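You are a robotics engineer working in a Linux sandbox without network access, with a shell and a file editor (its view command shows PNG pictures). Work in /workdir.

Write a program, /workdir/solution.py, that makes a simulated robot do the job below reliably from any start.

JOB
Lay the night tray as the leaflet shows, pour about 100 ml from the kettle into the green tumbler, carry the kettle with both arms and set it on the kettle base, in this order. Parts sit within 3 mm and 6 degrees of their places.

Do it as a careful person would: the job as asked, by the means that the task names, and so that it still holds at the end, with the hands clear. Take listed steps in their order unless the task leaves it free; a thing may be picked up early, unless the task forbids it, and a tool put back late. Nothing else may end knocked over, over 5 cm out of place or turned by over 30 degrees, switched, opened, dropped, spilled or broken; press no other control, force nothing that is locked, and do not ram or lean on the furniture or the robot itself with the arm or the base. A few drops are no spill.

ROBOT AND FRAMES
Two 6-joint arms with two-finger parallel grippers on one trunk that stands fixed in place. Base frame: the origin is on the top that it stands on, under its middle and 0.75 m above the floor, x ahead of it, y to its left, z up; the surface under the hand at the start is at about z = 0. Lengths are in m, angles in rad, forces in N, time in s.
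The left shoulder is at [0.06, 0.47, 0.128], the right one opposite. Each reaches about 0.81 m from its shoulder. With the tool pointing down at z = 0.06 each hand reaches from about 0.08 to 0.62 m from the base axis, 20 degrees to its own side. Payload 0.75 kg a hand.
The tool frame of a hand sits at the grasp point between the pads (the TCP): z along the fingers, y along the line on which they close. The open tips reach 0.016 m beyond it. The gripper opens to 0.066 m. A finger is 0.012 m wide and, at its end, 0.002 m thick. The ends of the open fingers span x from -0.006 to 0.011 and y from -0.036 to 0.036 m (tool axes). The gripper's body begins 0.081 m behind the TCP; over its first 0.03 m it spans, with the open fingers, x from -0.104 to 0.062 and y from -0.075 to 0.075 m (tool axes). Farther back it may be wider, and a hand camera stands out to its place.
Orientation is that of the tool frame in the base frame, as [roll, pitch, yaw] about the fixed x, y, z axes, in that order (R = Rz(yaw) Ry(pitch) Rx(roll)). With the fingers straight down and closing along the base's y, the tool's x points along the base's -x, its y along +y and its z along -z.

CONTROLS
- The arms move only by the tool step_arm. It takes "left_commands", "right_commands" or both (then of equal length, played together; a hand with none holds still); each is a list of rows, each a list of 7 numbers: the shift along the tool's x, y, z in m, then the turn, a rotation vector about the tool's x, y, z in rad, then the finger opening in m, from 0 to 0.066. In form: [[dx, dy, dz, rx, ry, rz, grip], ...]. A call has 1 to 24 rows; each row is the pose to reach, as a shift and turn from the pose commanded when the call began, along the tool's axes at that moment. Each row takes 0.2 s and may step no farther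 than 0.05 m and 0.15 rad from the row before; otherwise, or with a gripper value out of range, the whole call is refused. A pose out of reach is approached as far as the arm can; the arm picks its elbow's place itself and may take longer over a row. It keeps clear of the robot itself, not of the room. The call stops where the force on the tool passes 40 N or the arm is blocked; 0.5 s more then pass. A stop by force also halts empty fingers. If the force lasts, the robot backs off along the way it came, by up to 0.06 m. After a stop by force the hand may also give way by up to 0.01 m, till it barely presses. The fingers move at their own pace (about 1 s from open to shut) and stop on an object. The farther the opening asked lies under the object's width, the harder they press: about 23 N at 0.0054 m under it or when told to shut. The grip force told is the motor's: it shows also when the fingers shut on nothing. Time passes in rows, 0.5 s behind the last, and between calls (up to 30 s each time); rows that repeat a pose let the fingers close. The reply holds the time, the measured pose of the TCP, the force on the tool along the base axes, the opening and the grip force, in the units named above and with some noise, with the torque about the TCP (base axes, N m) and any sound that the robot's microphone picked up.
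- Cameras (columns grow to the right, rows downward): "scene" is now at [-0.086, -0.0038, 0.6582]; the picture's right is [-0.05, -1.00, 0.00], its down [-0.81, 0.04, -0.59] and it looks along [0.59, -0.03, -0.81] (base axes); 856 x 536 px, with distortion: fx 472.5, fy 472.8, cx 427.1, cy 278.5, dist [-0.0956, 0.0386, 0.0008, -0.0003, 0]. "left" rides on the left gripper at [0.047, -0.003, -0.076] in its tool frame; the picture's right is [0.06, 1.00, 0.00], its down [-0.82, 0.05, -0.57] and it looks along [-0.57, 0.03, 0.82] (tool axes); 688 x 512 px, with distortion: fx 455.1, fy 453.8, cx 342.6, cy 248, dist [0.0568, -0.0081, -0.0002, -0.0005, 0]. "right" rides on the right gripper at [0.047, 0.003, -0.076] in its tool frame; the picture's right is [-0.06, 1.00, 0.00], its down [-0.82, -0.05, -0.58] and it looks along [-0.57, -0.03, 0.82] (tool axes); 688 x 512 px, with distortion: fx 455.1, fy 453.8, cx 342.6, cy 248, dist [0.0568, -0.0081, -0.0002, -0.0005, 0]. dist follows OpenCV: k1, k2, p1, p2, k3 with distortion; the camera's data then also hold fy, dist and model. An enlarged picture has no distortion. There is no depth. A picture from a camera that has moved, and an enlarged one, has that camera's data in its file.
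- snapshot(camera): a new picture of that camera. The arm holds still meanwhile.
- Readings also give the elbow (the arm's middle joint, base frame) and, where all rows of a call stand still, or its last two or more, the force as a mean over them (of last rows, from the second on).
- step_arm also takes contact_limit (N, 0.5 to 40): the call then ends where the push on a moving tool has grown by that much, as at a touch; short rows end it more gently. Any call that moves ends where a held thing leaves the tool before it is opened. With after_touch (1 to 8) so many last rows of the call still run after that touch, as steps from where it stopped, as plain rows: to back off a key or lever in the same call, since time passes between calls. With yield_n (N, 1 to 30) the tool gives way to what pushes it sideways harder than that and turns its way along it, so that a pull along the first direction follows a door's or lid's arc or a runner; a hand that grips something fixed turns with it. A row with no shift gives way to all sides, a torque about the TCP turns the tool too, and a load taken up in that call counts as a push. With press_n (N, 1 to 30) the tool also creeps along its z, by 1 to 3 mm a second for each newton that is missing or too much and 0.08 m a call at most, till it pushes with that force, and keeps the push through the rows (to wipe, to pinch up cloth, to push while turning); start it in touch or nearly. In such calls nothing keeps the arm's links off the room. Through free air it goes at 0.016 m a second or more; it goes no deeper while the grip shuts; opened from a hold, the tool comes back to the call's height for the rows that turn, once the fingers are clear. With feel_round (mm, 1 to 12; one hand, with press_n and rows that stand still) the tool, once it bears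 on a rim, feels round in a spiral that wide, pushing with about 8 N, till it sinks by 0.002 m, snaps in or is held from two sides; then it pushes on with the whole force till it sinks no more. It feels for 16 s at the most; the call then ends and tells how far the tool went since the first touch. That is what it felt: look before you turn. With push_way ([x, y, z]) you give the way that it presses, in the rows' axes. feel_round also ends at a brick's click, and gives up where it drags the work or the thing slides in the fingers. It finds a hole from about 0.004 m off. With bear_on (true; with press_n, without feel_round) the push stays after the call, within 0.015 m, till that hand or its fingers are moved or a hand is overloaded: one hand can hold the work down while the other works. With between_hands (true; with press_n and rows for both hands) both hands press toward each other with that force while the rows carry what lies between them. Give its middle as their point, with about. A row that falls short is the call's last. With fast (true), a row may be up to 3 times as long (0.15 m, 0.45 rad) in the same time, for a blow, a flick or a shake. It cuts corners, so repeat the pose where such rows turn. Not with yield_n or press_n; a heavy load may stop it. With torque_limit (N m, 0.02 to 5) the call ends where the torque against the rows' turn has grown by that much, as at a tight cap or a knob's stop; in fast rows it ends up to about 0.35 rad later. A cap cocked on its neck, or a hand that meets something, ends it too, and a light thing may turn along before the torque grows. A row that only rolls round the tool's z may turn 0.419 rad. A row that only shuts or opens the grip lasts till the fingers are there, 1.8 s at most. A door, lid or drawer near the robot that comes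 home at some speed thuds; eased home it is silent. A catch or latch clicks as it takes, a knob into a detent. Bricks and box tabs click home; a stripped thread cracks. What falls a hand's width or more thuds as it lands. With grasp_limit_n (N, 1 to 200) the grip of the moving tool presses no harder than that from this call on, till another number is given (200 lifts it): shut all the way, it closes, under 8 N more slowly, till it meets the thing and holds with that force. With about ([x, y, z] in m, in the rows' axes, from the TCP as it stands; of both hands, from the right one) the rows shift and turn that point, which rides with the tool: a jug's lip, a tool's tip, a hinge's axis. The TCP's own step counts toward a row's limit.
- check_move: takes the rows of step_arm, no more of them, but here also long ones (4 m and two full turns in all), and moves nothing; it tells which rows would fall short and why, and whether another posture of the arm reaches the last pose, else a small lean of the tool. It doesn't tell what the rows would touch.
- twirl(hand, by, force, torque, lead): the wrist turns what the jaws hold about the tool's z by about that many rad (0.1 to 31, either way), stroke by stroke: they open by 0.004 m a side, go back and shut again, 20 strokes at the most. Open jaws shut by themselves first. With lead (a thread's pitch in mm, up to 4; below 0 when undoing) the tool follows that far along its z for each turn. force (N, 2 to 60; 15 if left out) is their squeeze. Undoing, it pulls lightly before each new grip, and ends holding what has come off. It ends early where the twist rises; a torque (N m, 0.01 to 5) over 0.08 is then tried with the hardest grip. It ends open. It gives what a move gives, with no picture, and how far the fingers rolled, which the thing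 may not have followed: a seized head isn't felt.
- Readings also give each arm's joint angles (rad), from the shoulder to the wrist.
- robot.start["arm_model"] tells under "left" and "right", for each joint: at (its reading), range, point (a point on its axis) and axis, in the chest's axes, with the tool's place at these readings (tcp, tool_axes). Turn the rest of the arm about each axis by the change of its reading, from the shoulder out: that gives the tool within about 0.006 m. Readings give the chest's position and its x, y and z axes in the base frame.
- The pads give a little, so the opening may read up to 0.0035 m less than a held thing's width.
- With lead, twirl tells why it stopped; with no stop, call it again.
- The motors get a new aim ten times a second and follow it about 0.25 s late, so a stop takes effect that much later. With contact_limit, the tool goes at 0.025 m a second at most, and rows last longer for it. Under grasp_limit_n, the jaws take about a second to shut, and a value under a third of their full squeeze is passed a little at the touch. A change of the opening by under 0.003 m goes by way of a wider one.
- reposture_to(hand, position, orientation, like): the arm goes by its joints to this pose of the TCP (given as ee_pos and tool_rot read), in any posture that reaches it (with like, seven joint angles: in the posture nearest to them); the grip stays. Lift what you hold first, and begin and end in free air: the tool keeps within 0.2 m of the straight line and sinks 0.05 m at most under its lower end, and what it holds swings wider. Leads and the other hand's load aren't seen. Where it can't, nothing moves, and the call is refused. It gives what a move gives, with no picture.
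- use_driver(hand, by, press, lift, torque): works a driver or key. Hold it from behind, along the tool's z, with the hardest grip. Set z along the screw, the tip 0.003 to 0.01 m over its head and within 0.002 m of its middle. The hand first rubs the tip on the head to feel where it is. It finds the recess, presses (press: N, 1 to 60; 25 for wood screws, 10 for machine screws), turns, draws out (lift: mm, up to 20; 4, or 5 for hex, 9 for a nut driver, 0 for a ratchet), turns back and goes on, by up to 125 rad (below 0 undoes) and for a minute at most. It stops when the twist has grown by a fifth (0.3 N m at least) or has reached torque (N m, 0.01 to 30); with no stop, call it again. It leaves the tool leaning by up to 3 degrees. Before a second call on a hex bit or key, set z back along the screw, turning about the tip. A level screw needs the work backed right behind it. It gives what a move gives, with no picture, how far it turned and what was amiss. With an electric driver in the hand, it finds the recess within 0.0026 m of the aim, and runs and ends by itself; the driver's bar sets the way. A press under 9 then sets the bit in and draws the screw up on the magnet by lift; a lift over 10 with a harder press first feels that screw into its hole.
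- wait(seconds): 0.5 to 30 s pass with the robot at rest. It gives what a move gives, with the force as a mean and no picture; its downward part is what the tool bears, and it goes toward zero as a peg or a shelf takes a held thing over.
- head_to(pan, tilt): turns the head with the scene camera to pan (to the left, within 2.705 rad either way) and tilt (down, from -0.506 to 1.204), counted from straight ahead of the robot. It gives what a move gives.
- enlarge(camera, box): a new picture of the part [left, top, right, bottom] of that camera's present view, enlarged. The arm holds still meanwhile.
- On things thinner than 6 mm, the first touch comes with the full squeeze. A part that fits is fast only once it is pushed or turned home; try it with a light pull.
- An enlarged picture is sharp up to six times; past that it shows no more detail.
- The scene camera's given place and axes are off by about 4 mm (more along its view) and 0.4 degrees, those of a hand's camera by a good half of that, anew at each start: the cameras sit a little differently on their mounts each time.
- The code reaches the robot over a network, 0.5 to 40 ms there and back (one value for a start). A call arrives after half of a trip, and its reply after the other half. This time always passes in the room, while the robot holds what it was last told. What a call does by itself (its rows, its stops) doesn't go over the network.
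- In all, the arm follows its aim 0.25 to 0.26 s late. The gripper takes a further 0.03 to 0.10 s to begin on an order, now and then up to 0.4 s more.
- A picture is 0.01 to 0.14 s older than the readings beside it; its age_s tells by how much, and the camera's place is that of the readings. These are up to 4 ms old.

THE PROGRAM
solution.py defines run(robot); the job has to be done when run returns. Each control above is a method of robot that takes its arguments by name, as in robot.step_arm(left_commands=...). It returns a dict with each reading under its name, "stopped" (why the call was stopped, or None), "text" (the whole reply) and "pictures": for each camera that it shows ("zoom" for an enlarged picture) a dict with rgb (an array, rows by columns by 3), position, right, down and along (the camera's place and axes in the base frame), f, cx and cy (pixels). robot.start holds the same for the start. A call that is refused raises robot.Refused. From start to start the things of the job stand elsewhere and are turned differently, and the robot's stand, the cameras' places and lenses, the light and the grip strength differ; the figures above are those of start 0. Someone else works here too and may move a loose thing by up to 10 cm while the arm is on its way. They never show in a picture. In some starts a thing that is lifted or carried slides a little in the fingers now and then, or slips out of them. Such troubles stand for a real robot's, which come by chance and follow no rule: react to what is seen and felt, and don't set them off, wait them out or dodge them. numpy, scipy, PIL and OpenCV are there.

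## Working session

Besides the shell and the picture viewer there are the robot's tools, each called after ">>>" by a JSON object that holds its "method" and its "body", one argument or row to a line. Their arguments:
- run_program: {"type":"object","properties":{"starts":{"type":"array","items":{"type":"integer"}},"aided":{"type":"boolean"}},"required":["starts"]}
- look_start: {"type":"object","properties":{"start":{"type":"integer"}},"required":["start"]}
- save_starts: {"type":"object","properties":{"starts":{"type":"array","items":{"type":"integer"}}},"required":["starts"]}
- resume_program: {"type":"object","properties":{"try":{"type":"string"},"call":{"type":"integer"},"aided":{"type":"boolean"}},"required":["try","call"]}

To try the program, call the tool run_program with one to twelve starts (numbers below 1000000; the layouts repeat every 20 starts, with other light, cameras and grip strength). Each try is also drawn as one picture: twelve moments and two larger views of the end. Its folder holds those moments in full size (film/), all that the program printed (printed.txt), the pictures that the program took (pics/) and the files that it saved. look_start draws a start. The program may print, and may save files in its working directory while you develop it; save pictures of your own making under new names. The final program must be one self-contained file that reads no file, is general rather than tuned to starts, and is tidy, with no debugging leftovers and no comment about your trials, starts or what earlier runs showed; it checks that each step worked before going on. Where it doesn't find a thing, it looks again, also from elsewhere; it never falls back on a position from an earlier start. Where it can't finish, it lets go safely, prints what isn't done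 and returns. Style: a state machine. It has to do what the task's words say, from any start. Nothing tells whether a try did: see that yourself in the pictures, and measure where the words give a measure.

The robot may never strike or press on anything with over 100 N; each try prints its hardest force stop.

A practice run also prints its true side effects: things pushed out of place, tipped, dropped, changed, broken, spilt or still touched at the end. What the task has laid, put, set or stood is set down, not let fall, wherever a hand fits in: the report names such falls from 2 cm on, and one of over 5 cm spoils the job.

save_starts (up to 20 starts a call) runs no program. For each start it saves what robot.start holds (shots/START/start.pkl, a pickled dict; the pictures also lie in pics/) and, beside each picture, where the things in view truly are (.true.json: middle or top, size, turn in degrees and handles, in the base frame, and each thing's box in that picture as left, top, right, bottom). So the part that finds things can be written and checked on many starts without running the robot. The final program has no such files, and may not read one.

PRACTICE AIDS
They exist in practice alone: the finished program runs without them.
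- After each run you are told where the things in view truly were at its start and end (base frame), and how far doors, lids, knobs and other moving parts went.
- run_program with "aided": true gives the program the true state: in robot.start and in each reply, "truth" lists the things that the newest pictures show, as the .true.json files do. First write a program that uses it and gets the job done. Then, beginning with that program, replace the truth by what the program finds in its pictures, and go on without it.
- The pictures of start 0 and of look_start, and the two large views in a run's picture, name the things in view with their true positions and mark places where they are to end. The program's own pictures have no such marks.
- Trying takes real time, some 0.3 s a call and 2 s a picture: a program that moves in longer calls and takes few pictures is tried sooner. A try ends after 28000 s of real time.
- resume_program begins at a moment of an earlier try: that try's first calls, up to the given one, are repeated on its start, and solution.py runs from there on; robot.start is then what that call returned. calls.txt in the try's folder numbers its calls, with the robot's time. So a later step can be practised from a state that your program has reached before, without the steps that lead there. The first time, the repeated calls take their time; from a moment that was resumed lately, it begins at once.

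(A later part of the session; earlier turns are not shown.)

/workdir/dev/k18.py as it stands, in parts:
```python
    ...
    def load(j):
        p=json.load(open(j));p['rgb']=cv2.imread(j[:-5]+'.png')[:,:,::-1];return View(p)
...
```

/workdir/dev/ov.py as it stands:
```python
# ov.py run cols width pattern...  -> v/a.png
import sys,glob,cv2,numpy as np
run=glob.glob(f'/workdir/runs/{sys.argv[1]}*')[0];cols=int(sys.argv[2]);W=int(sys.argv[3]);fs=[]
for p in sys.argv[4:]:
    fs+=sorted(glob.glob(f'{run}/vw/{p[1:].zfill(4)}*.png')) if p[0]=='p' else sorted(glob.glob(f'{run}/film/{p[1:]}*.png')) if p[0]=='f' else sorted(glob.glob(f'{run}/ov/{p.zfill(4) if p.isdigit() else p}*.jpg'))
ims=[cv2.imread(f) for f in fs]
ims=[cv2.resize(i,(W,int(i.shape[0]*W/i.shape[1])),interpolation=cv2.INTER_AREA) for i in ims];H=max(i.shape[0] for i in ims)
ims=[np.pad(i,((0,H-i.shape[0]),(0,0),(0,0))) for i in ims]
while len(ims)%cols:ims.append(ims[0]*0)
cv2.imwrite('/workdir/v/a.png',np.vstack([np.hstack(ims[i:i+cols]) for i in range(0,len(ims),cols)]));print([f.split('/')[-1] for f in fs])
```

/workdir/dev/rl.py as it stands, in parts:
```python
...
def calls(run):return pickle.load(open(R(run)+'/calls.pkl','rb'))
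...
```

```bash
cd /workdir; cp dev/solution_022.py solution.py; grep -v "match_from_afar" runs/024_start131/trace.txt | cut -c1-150 | head -30; grep -E "plan |END|measure" runs/024_start128/trace.txt | cut -c1-170; python dev/ov.py 024_start131 3 520 "*measure_holder*" "*measure_tin*" "*measure_jar*" 2>&1 | tail -2; ls runs/024_start131/ov | head -20
```

```text
   0 BEGIN  clock0 real0 cpu1
   5    measure tray q0.77 w0.74 seen1950 (array([218.3, 147.4,   6.2]), 'lean0')
   6    match tray q0.77 w0.00 seen1951 [ 0.3  0.2 -0.7]mm [ 0.2 -0.1 -0. ]deg
   6 LOOK  clock4 real15 cpu4
   9    measure leaflet q0.85 w0.86 seen1203 (array([ 485.9, -370.2,  138.6]), 'lean0')
  10    measure board q0.62 w0.61 seen1198 (array([ 264.2, -232.7,    3.8]), 'lean0')
  11    measure kettle q0.52 w0.36 seen1150 (array([478.9, 161.6, 114.7]), 'lean0')
  12    measure card holder q0.74 w0.31 seen344 (array([ 171.3, -120.2,   20.3]), 'lean170')
  13    measure card holder q0.60 w0.20 seen395 (array([122.3, 192.4,  37.1]), 'lean70')
  14    measure card holder q0.54 w0.16 seen273 (array([ 167.1, -165. ,   22.2]), 'lean67')
  15    measure tin q0.78 w0.74 seen267 (array([ 266.5, -121.4,   38.9]), 'lean0')
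  16    measure honey jar q0.71 w0.54 seen404 (array([ 151.8, -191.6,   22.8]), 'lean0')
  17    measure tumbler q0.71 w0.54 seen386 (array([ 434.8, -132.5,   28.1]), 'lean88')
  17 CALIBRATE  clock4 real65 cpu23
  40 LOOK  clock79 real150 cpu25
  43 CALIBRATE  clock84 real161 cpu26
  65 LOOK  clock132 real234 cpu28
  68 CHOOSE  clock137 real244 cpu28
  69    plan card holder None
  69    plan card holder None
  69    plan card holder None
  69    plan card holder None
  69    plan card holder None
  69    plan card holder None
  69    plan card holder None
  69    plan card holder None
  69    plan card holder None
  69    plan card holder None
  69    plan card holder None
  69    plan card holder None
   5    measure tray q0.83 w0.83 seen1958 (array([269.1, 114.7,   9.2]), 'lean0')
   9    measure leaflet q0.78 w0.77 seen1384 (array([ 487.3, -329.5,  138.8]), 'lean0')
  10    measure board q0.71 w0.75 seen1191 (array([ 265. , -192.1,    4. ]), 'lean0')
  11    measure kettle q0.53 w0.37 seen1150 (array([479.6, 203. , 114.5]), 'lean0')
  12    measure card holder q0.79 w0.54 seen447 (array([ 363.4, -396.5,   15. ]), 'lean0')
  13    measure tin q0.78 w0.68 seen306 (array([ 370.3, -192.2,   31.1]), 'lean0')
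  14    measure honey jar q0.78 w0.55 seen408 (array([ 239.4, -135.5,   30.8]), 'lean0')
  15    measure tumbler q0.75 w0.57 seen381 (array([433.5, -85. ,  29.5]), 'lean90')
  71    plan card holder right cost2.6 final1 lean10>10 h30 roll0 from[ 363.4 -396.6   -0. ] to[230.7  67.2   4.9]
  81    plan card holder right cost1.1 final1 lean9>10 h31 roll0 from[ 360.8 -396.3   37.3] to[230.7  67.2   4.9]
 102    plan card right cost1.8 final1 lean10>10 h46 roll0 from[ 306.  -277.7    8. ] to[230.7  67.2  18.4]
 112    plan card right cost0.6 final1 lean10>10 h43 roll0 from[ 305.4 -276.6   47.7] to[230.7  67.2  18.4]
 130    plan tin right cost2.8 final0 lean0>0 h46 roll0 from[ 371.1 -192.8   -0.9] to[125.  -5.   0.]
 140    plan tin right cost2.4 final0 lean0>1 h45 roll0 from[ 368.8 -193.4   37.5] to[125.  -5.   0.]
 156    plan tin left cost0.6 final1 lean0>0 h46 roll0 from[126.3  -6.4   0.6] to[292.4 105.2   4.8]
 166    plan tin left cost0.4 final1 lean1>1 h44 roll0 from[125.6  -4.7  34.4] to[292.4 105.2   4.8]
 186    plan honey jar right cost1.2 final1 lean10>10 h34 roll0 from[ 239.3 -135.6    8.2] to[289.3  28.7   4.7]
 196    plan honey jar right cost0.8 final1 lean10>10 h34 roll0 from[ 239.1 -136.4   45.9] to[289.3  28.7   4.7]
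 215    plan tumbler right cost5.9 final0 lean1>0 h28 roll0 from[378.5 -89.5  29.8] to[  61.1 -243.9   29.2]
 226    plan tumbler right cost4.4 final0 lean3>1 h29 roll0 from[377.4 -93.   61. ] to[  61.1 -243.9   29.2]
 243    plan tumbler left cost2.4 final1 lean50>40 h88 roll0 from[  61.4 -245.5   28.1] to[274.  190.1   4.9]
 254    plan tumbler left cost0.8 final1 lean47>39 h87 roll0 from[  62.8 -247.3   52.5] to[274.  190.1   4.9]
 522 END clock684 real1992 cpu74
                                                                                                     ~~~^^^^^^^^^^^^^^^^^^^^^^^^^
ValueError: max() iterable argument is empty
0005_e_tray.jpg
0006_match_tray.jpg
0009_e_leaflet.jpg
0010_e_board.jpg
0011_e_kettle.jpg
0012_e_holder.jpg
0013_e_holder.jpg
0014_e_holder.jpg
0015_e_tin.jpg
0016_e_jar.jpg
0017_e_tumbler.jpg
0020_from_afar_tray.jpg
0025_from_afar_tray.jpg
0029_from_afar_tray.jpg
0033_from_afar_tray.jpg
0037_from_afar_tray.jpg
0040_from_afar_tray.jpg
0046_from_afar_tray.jpg
0050_from_afar_tray.jpg
0055_from_afar_tray.jpg
```

```bash
cd /workdir; python - <<'EOF'
import cv2,numpy as np,pickle
a=cv2.imread('runs/024_start131/ov/0012_e_holder.jpg'); b=cv2.imread('runs/024_start131/vw/0012.png'); b=np.clip(b*(130/b.mean()),0,255).astype(np.uint8)[:512]
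cv2.imwrite('v/a.png',cv2.resize(np.hstack([a,b]),None,fx=.7,fy=.7,interpolation=cv2.INTER_AREA))
C=pickle.load(open('runs/024_start131/calls.pkl','rb'))
for c in C[:6]:
    for o in c[3].get('truth',[]):
        if o['name']=='card holder': print(c[0],o)
EOF
grep -h "measure card holder" runs/0{13,14,15,16,21}*/trace.txt | cut -c1-120 | awk '{print $5,$6,$7,$NF}' | tr '\n' ';'
```

```text
1 {'name': 'card holder', 'centre': [0.172, -0.123, 0.02], 'size': [0.06, 0.024, 0.03], 'yaw': 174.0, 'tilt': 10, 'foot_top_z': [0.0, 0.04]}
2 {'name': 'card holder', 'centre': [0.172, -0.123, 0.02], 'size': [0.06, 0.024, 0.03], 'yaw': 174.0, 'tilt': 10, 'foot_top_z': [0.0, 0.04]}
3 {'name': 'card holder', 'centre': [0.172, -0.123, 0.02], 'size': [0.06, 0.024, 0.03], 'yaw': 174.0, 'tilt': 10, 'foot_top_z': [0.0, 0.04]}
4 {'name': 'card holder', 'centre': [0.172, -0.123, 0.02], 'size': [0.06, 0.024, 0.03], 'yaw': 174.0, 'tilt': 10, 'foot_top_z': [0.0, 0.04]}
5 {'name': 'card holder', 'centre': [0.172, -0.123, 0.02], 'size': [0.06, 0.024, 0.03], 'yaw': 174.0, 'tilt': 10, 'foot_top_z': [0.0, 0.04]}
6 {'name': 'card holder', 'centre': [0.172, -0.123, 0.02], 'size': [0.06, 0.024, 0.03], 'yaw': 174.0, 'tilt': 10, 'foot_top_z': [0.0, 0.04]}
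q0.83 w0.45 seen488 'lean0');q0.80 w0.50 seen492 'lean0');q0.80 w0.46 seen465 'lean0');q0.83 w0.45 seen488 'lean0');q0.83 w0.57 seen440 'lean0');q0.70 w0.23 seen175 'lean92');q0.56 w0.19 seen420 'lean90');q0.51 w0.20 seen433 'lean171');q0.81 w0.56 seen450 'lean0');q0.82 w0.58 seen441 'lean1');q0.82 w0.56 seen485 'lean0');q0.80 w0.52 seen443 'lean0');q0.83 w0.45 seen489 'lean0');q0.84 w0.40 seen429 'lean0');q0.82 w0.57 seen450 'lean0');q0.81 w0.48 seen493 'lean0');q0.80 w0.46 seen465 'lean0');q0.85 w0.46 seen423 'lean1');q0.82 w0.59 seen441 'lean1');q0.80 w0.58 seen452 'lean0');q0.84 w0.46 seen488 'lean0');q0.79 w0.51 seen439 'lean1');q0.78 w0.69 seen416 'lean9');q0.83 w0.44 seen488 'lean0');q0.85 w0.50 seen486 'lean0');q0.84 w0.54 seen485 'lean0');q0.81 w0.57 seen439 'lean0');q0.82 w0.56 seen483 'lean0');q0.79 w0.52 seen503 'lean0');q0.77 w0.33 seen459 'lean10');q0.81 w0.57 seen439 'lean0');q0.80 w0.53 seen493 'lean0');q0.82 w0.59 seen486 'lean0');q0.82 w0.60 seen457 'lean0');q0.80 w0.51 seen443 'lean1');q0.82 w0.45 seen488 'lean1');q0.77 w0.58 seen413 'lean23');q0.83 w0.41 seen429 'lean0');q0.81 w0.66 seen416 'lean9');q0.84 w0.52 seen476 'lean0');q0.80 w0.52 seen475 'lean0');
```

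View /workdir/v/a.png

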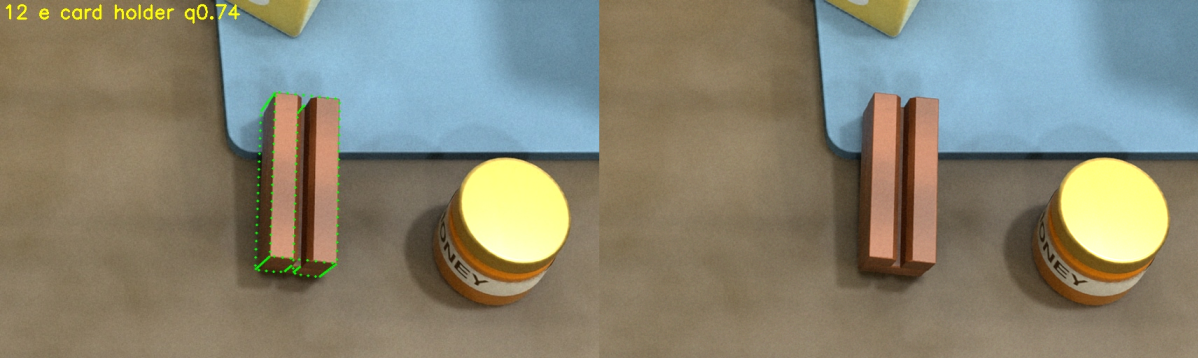

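```bash
cd /workdir && wc -l src/*.py && cat src/e_things.py src/f_eyes.py
```

```text
   192 src/a_geometry.py
   273 src/b_robot.py
   135 src/c_shapes.py
   203 src/d_vision.py
   159 src/e_things.py
   224 src/f_eyes.py
   176 src/g_planner.py
    50 src/h_calibration.py
   243 src/i_kettle.py
    46 src/j_water.py
   656 src/z_job.py
  2357 total
# ---------------------------------------------------------------------------------- the things

RACK = shift(mm(85, 40, 8))


def yaws(last, step, first=0):
    return spin(Z, np.arange(first, last, step) * DEG)


def combined(first, second):
    return (np.array(first)[:, None] @ np.array(second)[None]).reshape(-1, 4, 4)


def grasp(height, pitch, yaw, aside=0):
    """A tool pose in a part's frame: from above, closing along y, and pitched about that line."""
    return spin(Z, yaw * DEG) @ frame(mm(aside, 0, height), -Z, Y) @ spin(Y, pitch * DEG)


class Thing:
    """Something to be found; its stances are the ways it may be turned.

    Its coats are (lowest height in mm, tint, spread), from the bottom up. A tint is log(red / green),
    log(blue / green) and log(green), counted from the desk's."""

    looseness = ([0.006, 0.006, 0.001], [0.002, 0.002, 0.06])  # how far a fit may move and turn it

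    def __init__(self, name, shape, solids, coats, stances, is_flat=False):
        self.name, self.shape, self.body, self.stances, self.is_flat = name, shape, solids, stances, is_flat
        self.coat_heights, self.tints, self.spreads = map(np.array, zip(*coats))
        self.points = np.vstack([solid.points(0.02) for solid in solids])
        self.pose = None

    def solids(self):
        return [] if self.pose is None else [solid.at(self.pose) for solid in self.body]

    def middle(self):
        return placed(self.pose, self.shape.middle)

    def likeness(self, tints, coat):
        return np.exp(-0.5 * norm((tints - self.tints[coat]) / self.spreads[coat]) ** 2)

    def resting(self, spot, stances):
        """Poses on the desk with the middle over a spot."""
        return shift((spot - placed(stances, self.shape.middle)) * [1, 1, 0]) @ stances


class Part(Thing):
    """A thing that belongs on the tray.

    place: its pose on the tray; turns: the turns that leave it the same; grasps: (cost, tool pose);
    tip: the rotation vector that lowers one corner into its recess."""

    def __init__(self, name, shape, solid, coats, stances, place, turns, grasps, tip):
        super().__init__(name, shape, [solid], coats, stances)
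        self.place, self.turns, self.tip = shift(mm(*place)), turns, np.array(tip) * DEG
        self.grasp_costs, self.grasps = map(np.array, zip(*grasps))
        self.is_round, self.can_stand = solid.is_round, solid.high[1] > 0.005
        self.looseness = ([0.004, 0.004, 0.0005], 0.05) if self.can_stand else ([0.004, 0.004, 1e-5], 0.02)

    def resting(self, spot, stances):
        """Poses with the middle over a spot and the lowest point at the spot's height."""
        poses = super().resting(spot, stances)
        poses[:, 2, 3] += spot[2] - placed(poses, self.shape.points)[..., 2].min(1)
        return poses

    def either_way(self, pose):
        """The pose, and for a part that lies on its side also the one with its ends changed over."""
        is_lying = abs(pose[2, 2]) < 0.6
        return about(placed(pose, self.shape.middle), yaws(360, 180 if is_lying else 360)) @ pose

    def width(self, grasp):
        """What the fingers close on."""
        return norm(2 * self.body[0].high[:2] * grasp[..., :2, 1])

    def opening(self, grasp):
        return np.minimum(self.width(grasp) + 0.017, OPEN)

    def distrust(self, grasp):
        """Makes a grasp that has led to trouble dearer than its like."""
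        self.grasp_costs = self.grasp_costs + is_near(self.grasps, grasp, 0.01, 8 * DEG)

    def only(self, chosen, pose):
        """This part at a pose, with only the chosen grasps."""
        part = copy.copy(self)
        part.pose, part.grasps, part.grasp_costs = pose, self.grasps[chosen], self.grasp_costs[chosen]
        return part

    def ways_in(self, seat):
        """For each corner, poses that lead into a recess: tipped above it, that corner dipped in, then against
        the walls, upright, and pressed home."""
        ways = []
        for tip in self.tip * [(1, 1, 0), (-1, -1, 0), (1, -1, 0), (-1, 1, 0)]:
            toward = unit(np.cross(tip, Z)) if self.is_round else np.sign(np.cross(tip, Z))
            tipped, upright = about(toward * self.body[0].high, spin(tip)), np.eye(4)
            steps = (-2.5, 18, tipped), (-2.5, 6.3, tipped), (2, 6.3, tipped), (1.6, 4, upright), (0.6, -2.5, upright)
            ways.append([seat @ shift((aside * toward + rise * Z) * MM) @ pose for aside, rise, pose in steps])
        return np.array(ways)

    @staticmethod
    def wiggle(seat):
        """Poses that work a part home which has caught in its recess."""
        steps = [(0.002 * way, angle) for way in circle(4) for angle in (2.5, 2.5, -2.5, -2.5)] + [(0 * X, 0)]
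        return np.array([seat @ shift(aside - 0.001 * Z) @ spin(Z, angle * DEG) for aside, angle in steps])


def is_near(pose, other, distance=0.0027, angle=5.5 * DEG):
    way = untwist(inverse(other) @ pose)
    return (norm(way[..., :3]) < distance) & (norm(way[..., 3:]) < angle)


def pitched(height, pitches, cost=0.0, yaw=0):
    """Grasps at one height, pitched either way."""
    return [(cost, grasp(height, pitch, yaw)) for pitch in sorted({*pitches, *-np.array(pitches)})]


def make_things():
    """The leaflet, the board, the tray, the kettle, and the parts in the leaflet's order."""
    level = [np.eye(4)]
    leaning = level + [spin(way, angle * DEG) for angle, count in ((11, 6), (22, 10)) for way in circle(count)]
    fallen, inverted = [spin(Y, math.pi / 2)], [spin(Y, math.pi)]
    round_stances = np.concatenate([leaning, combined(yaws(360, 15), fallen), inverted])
    tin_stances = np.concatenate([combined(leaning + inverted, yaws(90, 10)), combined(yaws(360, 10), fallen)])
    rocked = level + [spin(axis, sign * angle * DEG) for axis, angle in ((X, 18), (Y, 11)) for sign in (-1, 1)]
    holder_stances = np.concatenate([combined(yaws(180, 9), rocked + inverted),
                                     combined(yaws(360, 10), [spin(X, math.pi / 2)] + fallen)])
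    steep, flat = range(0, 61, 10), range(45, 151, 15)
    card_grasps = [pair for yaw in (0, 180)
                   for pair in pitched(46, steep[:4], 0.8, yaw) + pitched(46, range(40, 71, 10), 0, yaw)]
    card_grasps += [(1.5, grasp(46, side * pitch, yaw, 24 * side))
                    for yaw in (0, 180) for side in (-1, 1) for pitch in range(20, 71, 10)]
    leaves = [block(420, 60, 0, 301, y=30).at(shift(mm(0, -98, 0)) @ spin(X, -28.4 * DEG)),
              block(420, 76, 0, 240, y=58)]
    kettle_solids = [drum(84, 0, 85), drum(76, 85, 130), drum(68, 130, 170), drum(58, 170, 201),
                     block(30, 30, 150, 185, x=-63), block(75, 40, 165, 205, x=85), block(30, 36, 30, 180, x=118)]
    honey = (0.3, -0.7, -0.25), (0.11, 0.3, 0.45)
    return [
        Thing("leaflet", LEAFLET_SHAPE, leaves, [(0, (-0.11, 0.22, 0.85), (0.06, 0.08, 0.3))], yaws(-50, 4, -130)),
        Thing("board", BOARD_SHAPE, [block(270, 150, 0, 8), block(84, 18, 0, 22, 85, 40)],
              [(0, (-0.38, 0.41, 0.4), (0.08, 0.08, 0.4))], yaws(0, 4, -180), True),
        Thing("tray", TRAY_SHAPE, [block(250, 120, 0, 15)], [(0, (0.07, -0.2, 0.67), (0.06, 0.09, 0.3))],
              yaws(360, 4), True),
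        Thing("kettle", KETTLE_SHAPE, kettle_solids, [(0, (-0.03, 0.0, -1.2), (0.12, 0.25, 0.6))], yaws(360, 10)),
        Part("card holder", HOLDER_SHAPE, block(60, 24, 0, 30), [(0, (0.33, -0.1, -0.35), (0.11, 0.18, 0.6))],
             holder_stances, (50, -35, 5), yaws(360, 180),
             pitched(30, steep[:5]) + pitched(20, flat, 0.3) + pitched(17, flat, 1.0, 90), (-9, 4, 0)),
        Part("card", CARD_SHAPE, block(70, 2, 0, 60), [(0, (-0.15, 0.27, 0.45), (0.05, 0.07, 0.35))],
             yaws(-30, 5, -150), (50, -35, 18.6), yaws(360, 360), card_grasps, (0, 0, 0)),
        Part("tin", TIN_SHAPE, block(45, 45, 0, 62),
             [(0, (0.02, -0.75, 0.2), (0.07, 0.22, 0.5)), (52, (-0.12, 0.24, 0.85), (0.06, 0.12, 0.45))],
             tin_stances, (8, 24, 5), yaws(360, 90),
             pitched(46, steep) + pitched(34, flat, 0.2) + pitched(17, flat[1:6], 1.0), (-5, 5, 0)),
        Part("honey jar", JAR_SHAPE, drum(20, 0, 45), [(0, *honey), (36, (0.04, -0.45, 0.6), (0.07, 0.16, 0.5))],
             round_stances, (85, 26, 5), yaws(360, 15),
             pitched(34, steep) + pitched(25, flat, 0.3) + pitched(14, flat[2:5], 1.0), (0, 8, 0)),
        Part("tumbler", TUMBLER_SHAPE, drum(28.5, 0, 110), [(0, (-0.4, -0.12, -0.05), (0.13, 0.17, 0.5))],
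             round_stances, (-75, 0, 5), yaws(360, 15),
             pitched(88, steep[:5]) + pitched(62, flat, 0.3) + pitched(28, flat[3:], 0.6), (0, 7, 0))]


# ---------------------------------------------------------------------------------- looking

GOOD_FIT, SURE_FIT = 0.4, 0.65
LEAST_WORTH, SURE_WORTH = 0.22, 0.31
DESK = np.array([(x, y, 0.0) for x in np.arange(0.0, 0.63, 0.008) for y in np.arange(-0.5, 0.38, 0.008)])


class Eyes:
    """Takes pictures, and finds things in them."""

    def __init__(self, rig, things):
        self.rig, self.things = rig, things
        self.scene_error = np.eye(4)

    def look(self, arm=None, box=None):
        """A view from the head or from an arm's hand, or an enlarged part of it."""
        robot, camera = self.rig.robot, arm.side if arm else "scene"
        reply = robot.enlarge(camera=camera, box=box) if box else robot.snapshot(camera=camera)
        view = View(reply["pictures"]["zoom" if box else camera], arm)
        if arm:
            arm.refine(view.pose @ inverse(arm.mount))
            view.pose = arm.camera(arm.q)
        else:
            view.pose = view.pose @ self.scene_error
        for other in self.rig.arms:
            for points in other.hulls()[:2 if other is arm else None]:
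                view.hide(points, 0.002 if other is arm else 0.004)
        return view

    def overview(self, arm=None):
        """A view that knows the desk's tint."""
        view = self.look(arm)
        pixels = view.project(DESK[(np.abs(DESK[:, :2] - [0.32, 0]) < [0.22, 0.4]).all(1)])
        view.desk_tint = np.median(view.tints(pixels[None, view.in_sight(pixels)])[0], 0)
        return view

    def zoom(self, view, middle, radius):
        size = np.array(view.hidden.shape[::-1])
        half = size * np.clip(radius / view.grain(middle) / size[1], 1 / 12, 1 / 2)
        centre = np.clip(view.project(middle), half, size - half)
        enlarged = self.look(view.arm, np.rint(np.r_[centre - half, centre + half]).astype(int).tolist())
        enlarged.desk_tint = view.desk_tint
        return enlarged

    def others(self, thing):
        return [solid for other in self.things if other is not thing for solid in other.solids()]

    def clear_view(self, views, thing, pose):
        """Hides what stands before a thing at this pose; gives the height up to which it is sunk in something."""
        middle, others = placed(pose, thing.shape.middle), self.others(thing)
        for view in views:
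            view.hidden, eye = view.robot.copy(), origin(view.pose)
            for solid in others:
                corners = solid.points()
                if corners[:, 2].max() > 0.025 and (thing.is_flat or norm(corners.mean(0) - eye) < norm(middle - eye)):
                    view.hide(corners)
        foot = origin(pose) + 0.006 * Z
        return max([-1.0] + [solid.points()[:, 2].max() + 0.001 for solid in others if solid.distance(foot) < 0])

    def match(self, thing, guess, views, spread, reaches=(0.004, 0.003, 0.002, 0.001), axes=np.eye(4), retries=0):
        """The fit of a thing near a guess; retries get it past edges that only nearly fit."""
        floor = self.clear_view(views, thing, guess)
        fit = functools.partial(Match, thing.shape, guess, views, spread, reaches, floor, axes)
        found, random = fit(), np.random.default_rng(0)
        for _ in range(retries):
            found = max(found, fit(found.jolted(random)), key=Match.merit)
        return found

    def match_near(self, thing, view, spot, reach, tries=8):
        """The best fit of a thing that rests within reach of a spot."""
        poses = thing.resting(spot * [1, 1, 0] + 0.004 * Z, thing.stances)
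        guesses = search(view, thing.shape, poses, reach, self.clear_view([view], thing, poses[0]))
        return self.best_of(thing, view, guesses[:tries])

    def best_of(self, thing, view, guesses, retries=0):
        """The best fit from any of the guesses, judged by edges and colours."""
        fits = []
        for guess in guesses:
            if isinstance(thing, Part):
                found = self.match(thing, guess, [view], ([0.005, 0.005, 0.002], 0.12), retries=retries)
                found.pose = self.come_to_rest(thing, found.pose, view)
            else:
                found = self.match(thing, guess, [view], thing.looseness, (0.012, 0.006, 0.003, 0.0015))
            found.worth = found.quality * (0.3 + self.colour_fit(thing, view, found.pose))
            fits.append(found)
        return max(fits, key=lambda found: found.worth)

    def measure(self, thing, view, spot):
        """Like match_near, and tries whether a part rather leans a little, or lies the other way round."""
        found = self.match_near(thing, view, spot, 0.025)
        if isinstance(thing, Part) and found.quality > 0.7 * GOOD_FIT:
            nudges = about(thing.shape.middle, spin([0 * X, X, -X, Y, -Y], 9 * DEG))
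            found = self.best_of(thing, view, combined(thing.either_way(found.pose), nudges), 6)
        return found

    @staticmethod
    def colour_fit(thing, view, pose):
        """How well the colours at a pose suit a thing (0 to 1)."""
        outside = thing.points + 0.005 * unit(placed(inverse(pose), origin(view.pose)) - thing.points)
        points = thing.points[clearance(outside[:, None], thing.body) > 0.001]
        pixels = view.project(placed(pose, 0.88 * points + 0.12 * thing.shape.middle))
        coats = np.searchsorted(thing.coat_heights[1:] * MM, points[:, 2])
        seen = view.in_sight(pixels)
        return thing.likeness(view.tints(pixels[None])[0], coats) @ seen / (seen.sum() + 1)

    def come_to_rest(self, part, pose, view):
        """One view leaves the distance open: slides a part along the line of sight until something bears it."""
        ray = placed(pose, part.shape.middle) - origin(view.pose)
        rises = np.arange(20) * MM - placed(pose, part.shape.points)[:, 2].min()
        poses = shift(np.outer(rises / ray[2], ray)) @ pose
        floors = [thing.solids()[0] for thing in self.things if thing.is_flat and thing.pose is not None]
        first = (clearance(placed(poses, part.shape.points), floors) > -0.002).argmax()
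        return poses[first + 2 * (first > 0)]

    def confirm(self, thing, view):
        """The fit of a thing that still is where it was last seen, else None."""
        if thing.pose is None:
            return None
        found = self.match(thing, thing.pose, [view], thing.looseness, (0.004, 0.002, 0.001))
        return found if found.quality > GOOD_FIT and is_near(found.pose, thing.pose, 0.005, 7 * DEG) else None

    def match_seated(self, part, seat, view):
        """The fit of a part that sits in its recess; a card may have slid along its slot."""
        if part.can_stand:
            return self.match(part, seat, [view], (0.0005, 0.012), (0.002, 0.001))
        guesses = [seat @ shift(mm(x, 0, 0)) @ spin(X, angle * DEG)
                   for x in range(-15, 16, 3) for angle in (-4, -2, 0, 2, 4)]
        spread = [0.002, 0.0007, 0.0003], [0.015, 0.005, 0.005]
        return max((self.match(part, guess, [view], spread, (0.002, 0.001), seat) for guess in guesses),
                   key=lambda found: found.quality)

    def likely_spots(self, thing, view, coat, count=6):
        """The free spots on the desk over which one of a thing's colours shows most."""
        height, width = view.robot.shape
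        tints = view.tints(np.dstack(np.meshgrid(range(width), range(height))))
        alike = thing.likeness(tints, coat) * (view.robot == 0)
        eye, spots = origin(view.pose), DESK + thing.shape.middle[2] * Z
        alike = cv2.GaussianBlur(alike, (0, 0), 0.3 * thing.shape.size * view.focal[0] / eye[2])
        pixels = view.project(spots)
        u, v = np.rint(pixels).astype(int).clip(0, [width - 1, height - 1]).T
        view.hidden = view.robot
        sight_lines = spots[:, None] + unit(eye - spots)[:, None] * np.arange(0, 0.25, 0.04)[:, None]
        scores = alike[v, u] * view.in_sight(pixels) * (clearance(sight_lines, self.others(thing) + TRUNK[2:]) > 0)
        scores[clearance(DESK[:, None] + 0.012 * Z, self.others(thing)) < 0.002] *= 0.3
        found = []
        while len(found) < count and scores.max() > 0.02:
            found.append(DESK[scores.argmax()])
            scores[norm(DESK - found[-1]) < thing.shape.size] = 0
        return found

    def candidates(self, thing, view):
        """Places where the view seems to show a thing, the likeliest first."""
        spots = [spot for coat in range(len(thing.tints)) for spot in self.likely_spots(thing, view, coat)]
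        fits = [self.match_near(thing, view, spot, 0.7 * thing.shape.size, 4) for spot in spots]
        middles = []
        for found in sorted(fits, key=lambda found: -found.worth):
            middle = placed(found.pose, thing.shape.middle)
            if all(norm(middle - other) > 0.02 for other in middles):
                middles.append(middle)
        return middles[:3]

    def find(self, thing, view):
        """Measures a thing in enlarged pictures: first where it was, then wherever the view seems to show it."""
        radius, best = thing.shape.size + 0.025, None
        if thing.pose is not None:
            best = self.confirm(thing, self.zoom(view, thing.middle(), radius))
        if not best:
            last, thing.pose, fits = [] if thing.pose is None else [thing.middle()], None, []
            for middle in last + self.candidates(thing, view):
                fits.append(self.measure(thing, self.zoom(view, middle, radius), middle))
                if fits[-1].worth > SURE_WORTH:
                    break
            fits = [found for found in fits if found.quality > GOOD_FIT and found.worth > LEAST_WORTH]
            best = max(fits, key=lambda found: found.worth, default=None)
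        if best:
            thing.pose = best.pose
        return best

    def level_head(self, tray, view):
        """Corrects the head's camera so that the tray lies flat on the desk."""
        view = self.zoom(view, tray.middle(), tray.shape.size + 0.025)
        seen = self.match(tray, tray.pose, [view], (0.01, 0.02), (0.005, 0.003, 0.0015, 0.001)).pose
        tray.pose = standing(seen)
        self.scene_error = self.scene_error @ inverse(view.pose) @ tray.pose @ inverse(seen) @ view.pose

    def match_from_afar(self, tray, view):
        """The fit of the tray in the picture of a hand that may be centimetres from where it is read."""
        guesses = about(tray.middle(), yaws(7, 3, -6)) @ tray.pose
        guesses = [tray.pose] + search(view, tray.shape, guesses, 0.05, self.clear_view([view], tray, tray.pose))[:3]
        return max((self.match(tray, guess, [view], (0.02, 0.06), (0.016, 0.01, 0.006, 0.003, 0.002, 0.001))
                    for guess in guesses), key=lambda found: found.quality)

    def match_resting(self, part, guess, view, play, retries=12):
        """The fit of a part in a hand's picture. A card is seen edge on: only its height tells how far off it is."""
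        spread = ([play, play, 0.5 * play], 0.06) if part.can_stand else ([play, play, 1e-5], [0.05, 1e-4, 0.04])
        return self.match(part, guess, [view], spread, axes=spin(Z, heading(guess[:3, 0])), retries=retries)

    def match_before_hand(self, part, view, head):
        """The fit of a part that the hand is about to take; the head could not well tell how far off it is."""
        poses = part.either_way(part.pose) if len(part.tints) == 1 else [part.pose]
        sight = unit(part.middle() - origin(head.pose)) * [1, 1, part.can_stand]
        guesses = [*combined(shift(np.outer(mm(0, 7, -7), sight)), poses),
                   *search(view, part.shape, poses, 0.012, self.clear_view([view], part, part.pose))]
        return max((self.match_resting(part, guess, view, 0.004) for guess in guesses), key=lambda found:
                   found.quality - 5 * norm(placed(found.pose, part.shape.middle) - part.middle()))

    def match_held(self, part, arm, views):
        """The fit of a part between the fingers, where it may have slid down or swung."""
        tool = axes = arm.tool()
        spread, swings = ([0.004, 0.001, 0.004], [0.015, 0.08, 0.015]), (0, -8, 8, -17, 17, -28, 28, -42, 42)
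        if not part.can_stand:  # the fingers hide a card from the head, and the hand sees only how far it has sunk
            views, axes, spread, swings = views[:1], part.pose, ([1e-5, 0.0005, 0.003], [0.005, 1e-4, 0.005]), (0,)
        found = self.match(part, part.pose, views, spread, axes=axes, retries=8)
        if found.quality < SURE_FIT + 0.05:
            guesses = [shift(mm(0, 0, -drop)) @ about(origin(tool), spin(tool[:3, 1], angle * DEG)) @ part.pose
                       for angle in swings for drop in (0, 5, 10, 15, 21, -5)]
            guesses.sort(key=lambda guess: -self.match(part, guess, views, spread, (0.004,), axes).quality)
            other = max((self.match(part, guess, views, spread, axes=axes, retries=4) for guess in guesses[:6]),
                        key=lambda other: other.quality)
            if other.quality > found.quality + 0.06 and other.seen > 0.7 * found.seen:
                found = other
        return found
```

```bash
cd /workdir && cat src/g_planner.py
```

```text
# ---------------------------------------------------------------------------------- planning

BACK_OFF, LIFT = 0.055, 0.04
STAGE_COST, EASY = 1.5, 3.0
ROLLS = np.array([0, -12, 12, -24, 24]) * DEG  # a part that is pinched this much askew rights itself
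# The sides and the back of the desk hold the room's own things; hands and arms keep out of there.
CLUTTER = [Solid(mm(150, -900, 0), mm(700, -360, 81)), Solid(mm(450, -900, 0), mm(700, -570, 215)),
           Solid(mm(310, 250, 0), mm(700, 900, 102)), Solid(mm(310, 350, 0), mm(700, 900, 210)),
           Solid(mm(620, -900, 0), mm(900, 900, 900))]
FREE_DESK = np.array([(x, y, 0) for x in np.arange(0.1, 0.41, 0.025) for y in np.arange(-0.28, 0.21, 0.025)])
DETOURS = np.array([(aside, inward, up) for up in (0, 0.03, 0.07, 0.12, 0.19, 0.28)
                    for aside, inward in ((0, 0), (0, 0.06), (0, 0.13), (0.07, 0.02), (-0.07, 0.02))][1:])

MEETING_POSES = shift([(x, y, 0.1) for x in (0.25, 0.32) for y in (-0.08, 0, 0.08)]) @ spin(Z, -math.pi / 2)

Move = collections.namedtuple("Move", "cost arm start grasp roll goal is_final")


def hand_down(arm, x, side, z, pitch=0):
    return arm.solve(frame(np.array([x, -side * arm.sign, z]), -Z, Y) @ spin(Y, pitch * DEG))[0]


def parked(arm):
    return hand_down(arm, 0.22, 0.38, 0.33)


class Planner:
    """Chooses grasps and ways that keep clear of all that is known to be there."""

    def __init__(self, rig, things):
        self.rig, self.things = rig, things

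    def obstacles(self, arm=None, leave_out=()):
        solids = [solid for thing in self.things if thing not in leave_out for solid in thing.solids()]
        return solids + TRUNK + (self.rig.other(arm).solids() if arm else [])

    def route(self, arm, goal, held=None):
        """Postures that lead to a goal by the joints: straight if that is free, else by way of others."""
        tips = finger_points(arm.width)
        if held:
            tips = np.vstack([tips, placed(inverse(arm.tool()) @ held.pose, held.points)])
        solids = self.obstacles(arm, [held]) + CLUTTER[-1:]
        nodes = [arm.aim, goal, parked(arm)]
        for tool in arm.tool(np.array(nodes[:2])):
            inward = frame(np.zeros(3), Z, (origin(arm.shoulder) - origin(tool)) * [1, 1, 0])
            q, room = arm.solve(shift(turned(inward, DETOURS)) @ tool)
            nodes += list(q[room > 0])
        nodes = np.array(nodes)
        tcps, gaps = origin(arm.tool(nodes)), arm.gaps(nodes, tips, solids, CLUTTER)
        lengths = np.abs(nodes[:, None] - nodes).max(-1) + 3 * norm(tcps[:, None] - tcps) + 0.15

        @functools.cache
        def least_gap(a, b):
            share = np.linspace(0, 1, 2 + int(lengths[a, b] / 0.06))[:, None]
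            return arm.gaps(nodes[a] + share * (nodes[b] - nodes[a]), tips, solids, CLUTTER).min()

        for margin in (0.045, 0.025, 0.012, 0.005):
            needs = np.minimum(margin, np.r_[gaps[:2] - 0.003, np.full(len(nodes) - 2, margin)])
            open_legs = lengths * np.outer(gaps > needs, gaps > needs)
            for _ in range(250):
                onward = dijkstra(open_legs, indices=1, return_predecessors=True)[1]
                if onward[0] < 0:
                    break
                way = [0]
                while way[-1] != 1:
                    way.append(onward[way[-1]])
                legs = sorted(zip(way, way[1:]), key=lambda leg: gaps[list(leg)].min())
                closed = next(((a, b) for a, b in legs if least_gap(a, b) < min(needs[a], needs[b])), None)
                if not closed:
                    return nodes[way[1:]]
                open_legs[closed] = open_legs[closed[::-1]] = 0
        raise Trouble(f"no free way for the {arm.side} arm")

    @staticmethod
    def costs(arm, part, poses, grasps, solids, rolls=(0.0,)):
        """How awkward it is to take or leave a part with each grasp, as [pose or roll, turn, grasp]."""
        tools = np.array(poses)[:, None, None] @ part.turns[:, None] @ grasps @ spin(X, rolls)[:, None, None]
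        costs = np.full(tools.shape[:3], np.inf)
        chosen = (tools[..., 2, 2] < -0.2) & (np.abs(tools[..., 2, 1]) < (0.45 if len(poses) == 1 else 0.1))
        tools = tools[chosen]
        q, room = arm.solve(np.array([tools, tools @ shift(-0.4 * BACK_OFF * Z), tools @ shift(-BACK_OFF * Z),
                                      shift(LIFT * Z) @ tools]))
        room = np.minimum(room.min(0), 0.6 - np.abs(q - q[0]).max((0, 2)))
        chosen[chosen], tools, q, room = room > 0, tools[room > 0], q[:, room > 0], room[room > 0]
        if len(tools):
            tips = np.array([finger_points(opening) for opening in part.opening(grasps)])[chosen.nonzero()[2]]
            gaps = arm.gaps(q, tips, solids, CLUTTER).min(0)
            cost = (0.06 / (room + 0.05) + 0.004 / gaps + 2.5 * (1 + tools[:, 2, 2]) + 4 * tools[:, 2, 1] ** 2
                    + 0.03 * q[0, :, 5] ** 2 + 0.4 * (clearance(placed(tools, tips), CLUTTER) < 0))
            costs[chosen] = np.where(gaps > 0.0015, cost, np.inf)
        return costs

    @staticmethod
    def stages(part, solids):
        """Poses on free spots of the desk where a part can be left and taken anew."""
        gaps = np.minimum(clearance(FREE_DESK[:, None] + 0.004 * Z, solids + CLUTTER) - part.shape.size, 0.05)
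        spots = []
        while len(spots) < 8 and gaps.max() > 0.012:
            spots.append(FREE_DESK[(gaps - 0.1 * norm(FREE_DESK - [0.25, 0, 0])).argmax()])
            gaps[norm(FREE_DESK - spots[-1]) < 0.08] = -1
        stances = yaws(360 / len(part.turns), 30)
        if lean(part.pose) > 45 * DEG:
            stances = np.concatenate([stances, combined(yaws(360, 45), [spin(X, math.pi / 2)])])
        return [pose for spot in spots for pose in part.resting(spot, stances)]

    def next_move(self, part, seat, others):
        """The part and its next move; or, if others hem it in, one of them and its move out of the way."""
        move = self.move(part, seat)
        crowds = (crowd for count in (1, 2, 3) for crowd in itertools.combinations(others, count))
        for crowd in () if move else crowds:
            if self.move(part, seat, leave_out=crowd):
                moves = [(other, self.move(other, None)) for other in crowd]
                if any(move for _, move in moves):
                    return min((pair for pair in moves if pair[1]), key=lambda pair: pair[1].cost)
        return part, move

    def move(self, part, seat, held=None, leave_out=()):
        """The next move toward a part's seat (with no seat: out of the way), or None.

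        held is (arm, grasp) once the part is in a hand."""
        solids = {arm: self.obstacles(arm, [part, *leave_out]) for arm in self.rig.arms}
        seats = [] if seat is None else [seat]
        move = self.best_move(part, seats, [], held, solids)
        if (not move or move.cost > EASY) and part.can_stand:
            move = self.best_move(part, seats, self.stages(part, self.obstacles(None, [part])), held, solids)
        elif seats and not move:
            move = self.pass_on(part, seat, held, solids)
        return move

    def pass_on(self, card, seat, held, solids):
        """The move by which one hand brings the card to where the other can take it over, or None."""
        plans = []
        for giver, pose in itertools.product(held[:1] if held else self.rig.arms, MEETING_POSES):
            by_near_end = card.only(giver.sign * card.grasps[:, 0, 3] > 0.01, card.pose)
            giving = self.best_move(by_near_end, [], [pose], held, {giver: solids[giver]})
            taking = giving and self.take_over(card, pose, seat, giver, giving.grasp)
            if taking:
                plans.append(giving._replace(cost=giving.cost + STAGE_COST + taking.cost))
        return min(plans, key=lambda move: move.cost, default=None)

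    def take_over(self, card, pose, seat, giver, hold):
        """The other hand's move from the card's free end to its seat, or None."""
        hand = np.vstack([finger_points(0.02), HAND_POINTS])
        is_free = clearance(placed(inverse(hold) @ card.grasps, hand), SHUT_HAND) > 0.01
        if not is_free.any():
            return None
        solids = {self.rig.other(giver): self.obstacles(None, [card])}
        return self.best_move(card.only(is_free, pose), [seat], [], None, solids)

    def best_move(self, part, seats, stages, held, solids):
        """The first move of the cheapest way to a seat; solids holds the obstacles for each arm that may help."""
        goals, best = seats + stages, None
        if not goals:
            return None
        tables = {arm: self.costs(arm, part, goals, part.grasps, solids[arm]) for arm in solids}
        table = np.hstack([costs.min(1) + part.grasp_costs / 2 for costs in tables.values()])
        to_come = np.r_[np.zeros(len(seats)), np.full(len(stages), np.inf if seats else 0.0)]
        for _ in range(2):
            to_come = np.minimum(to_come, STAGE_COST + (table + (table + to_come[:, None]).min(0)).min(1))
        for arm in held[:1] if held else solids:
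            if held:
                grasps, taking, to_come = held[1][None], np.zeros((1, 1, 1)), np.minimum(to_come, 50)
                leaving = self.costs(arm, part, goals, grasps, solids[arm])
            else:
                grasps, leaving, rolls = part.grasps, tables[arm], ROLLS if part.can_stand else ROLLS[:1]
                taking = self.costs(arm, part, [part.pose], grasps, solids[arm], rolls)
                taking += part.grasp_costs + 14 * rolls[:, None, None] ** 2
            total = taking.min((0, 1)) + leaving + to_come[:, None, None]
            goal, turn, chosen = np.unravel_index(total.argmin(), total.shape)
            roll, first_turn = np.unravel_index(taking[..., chosen].argmin(), taking.shape[:2])
            if total.min() < (best.cost if best else np.inf):
                best = Move(total.min(), arm, part.pose @ part.turns[first_turn], grasps[chosen], spin(X, ROLLS[roll]),
                            goals[goal] @ part.turns[turn], goal < len(seats))
        return best
```

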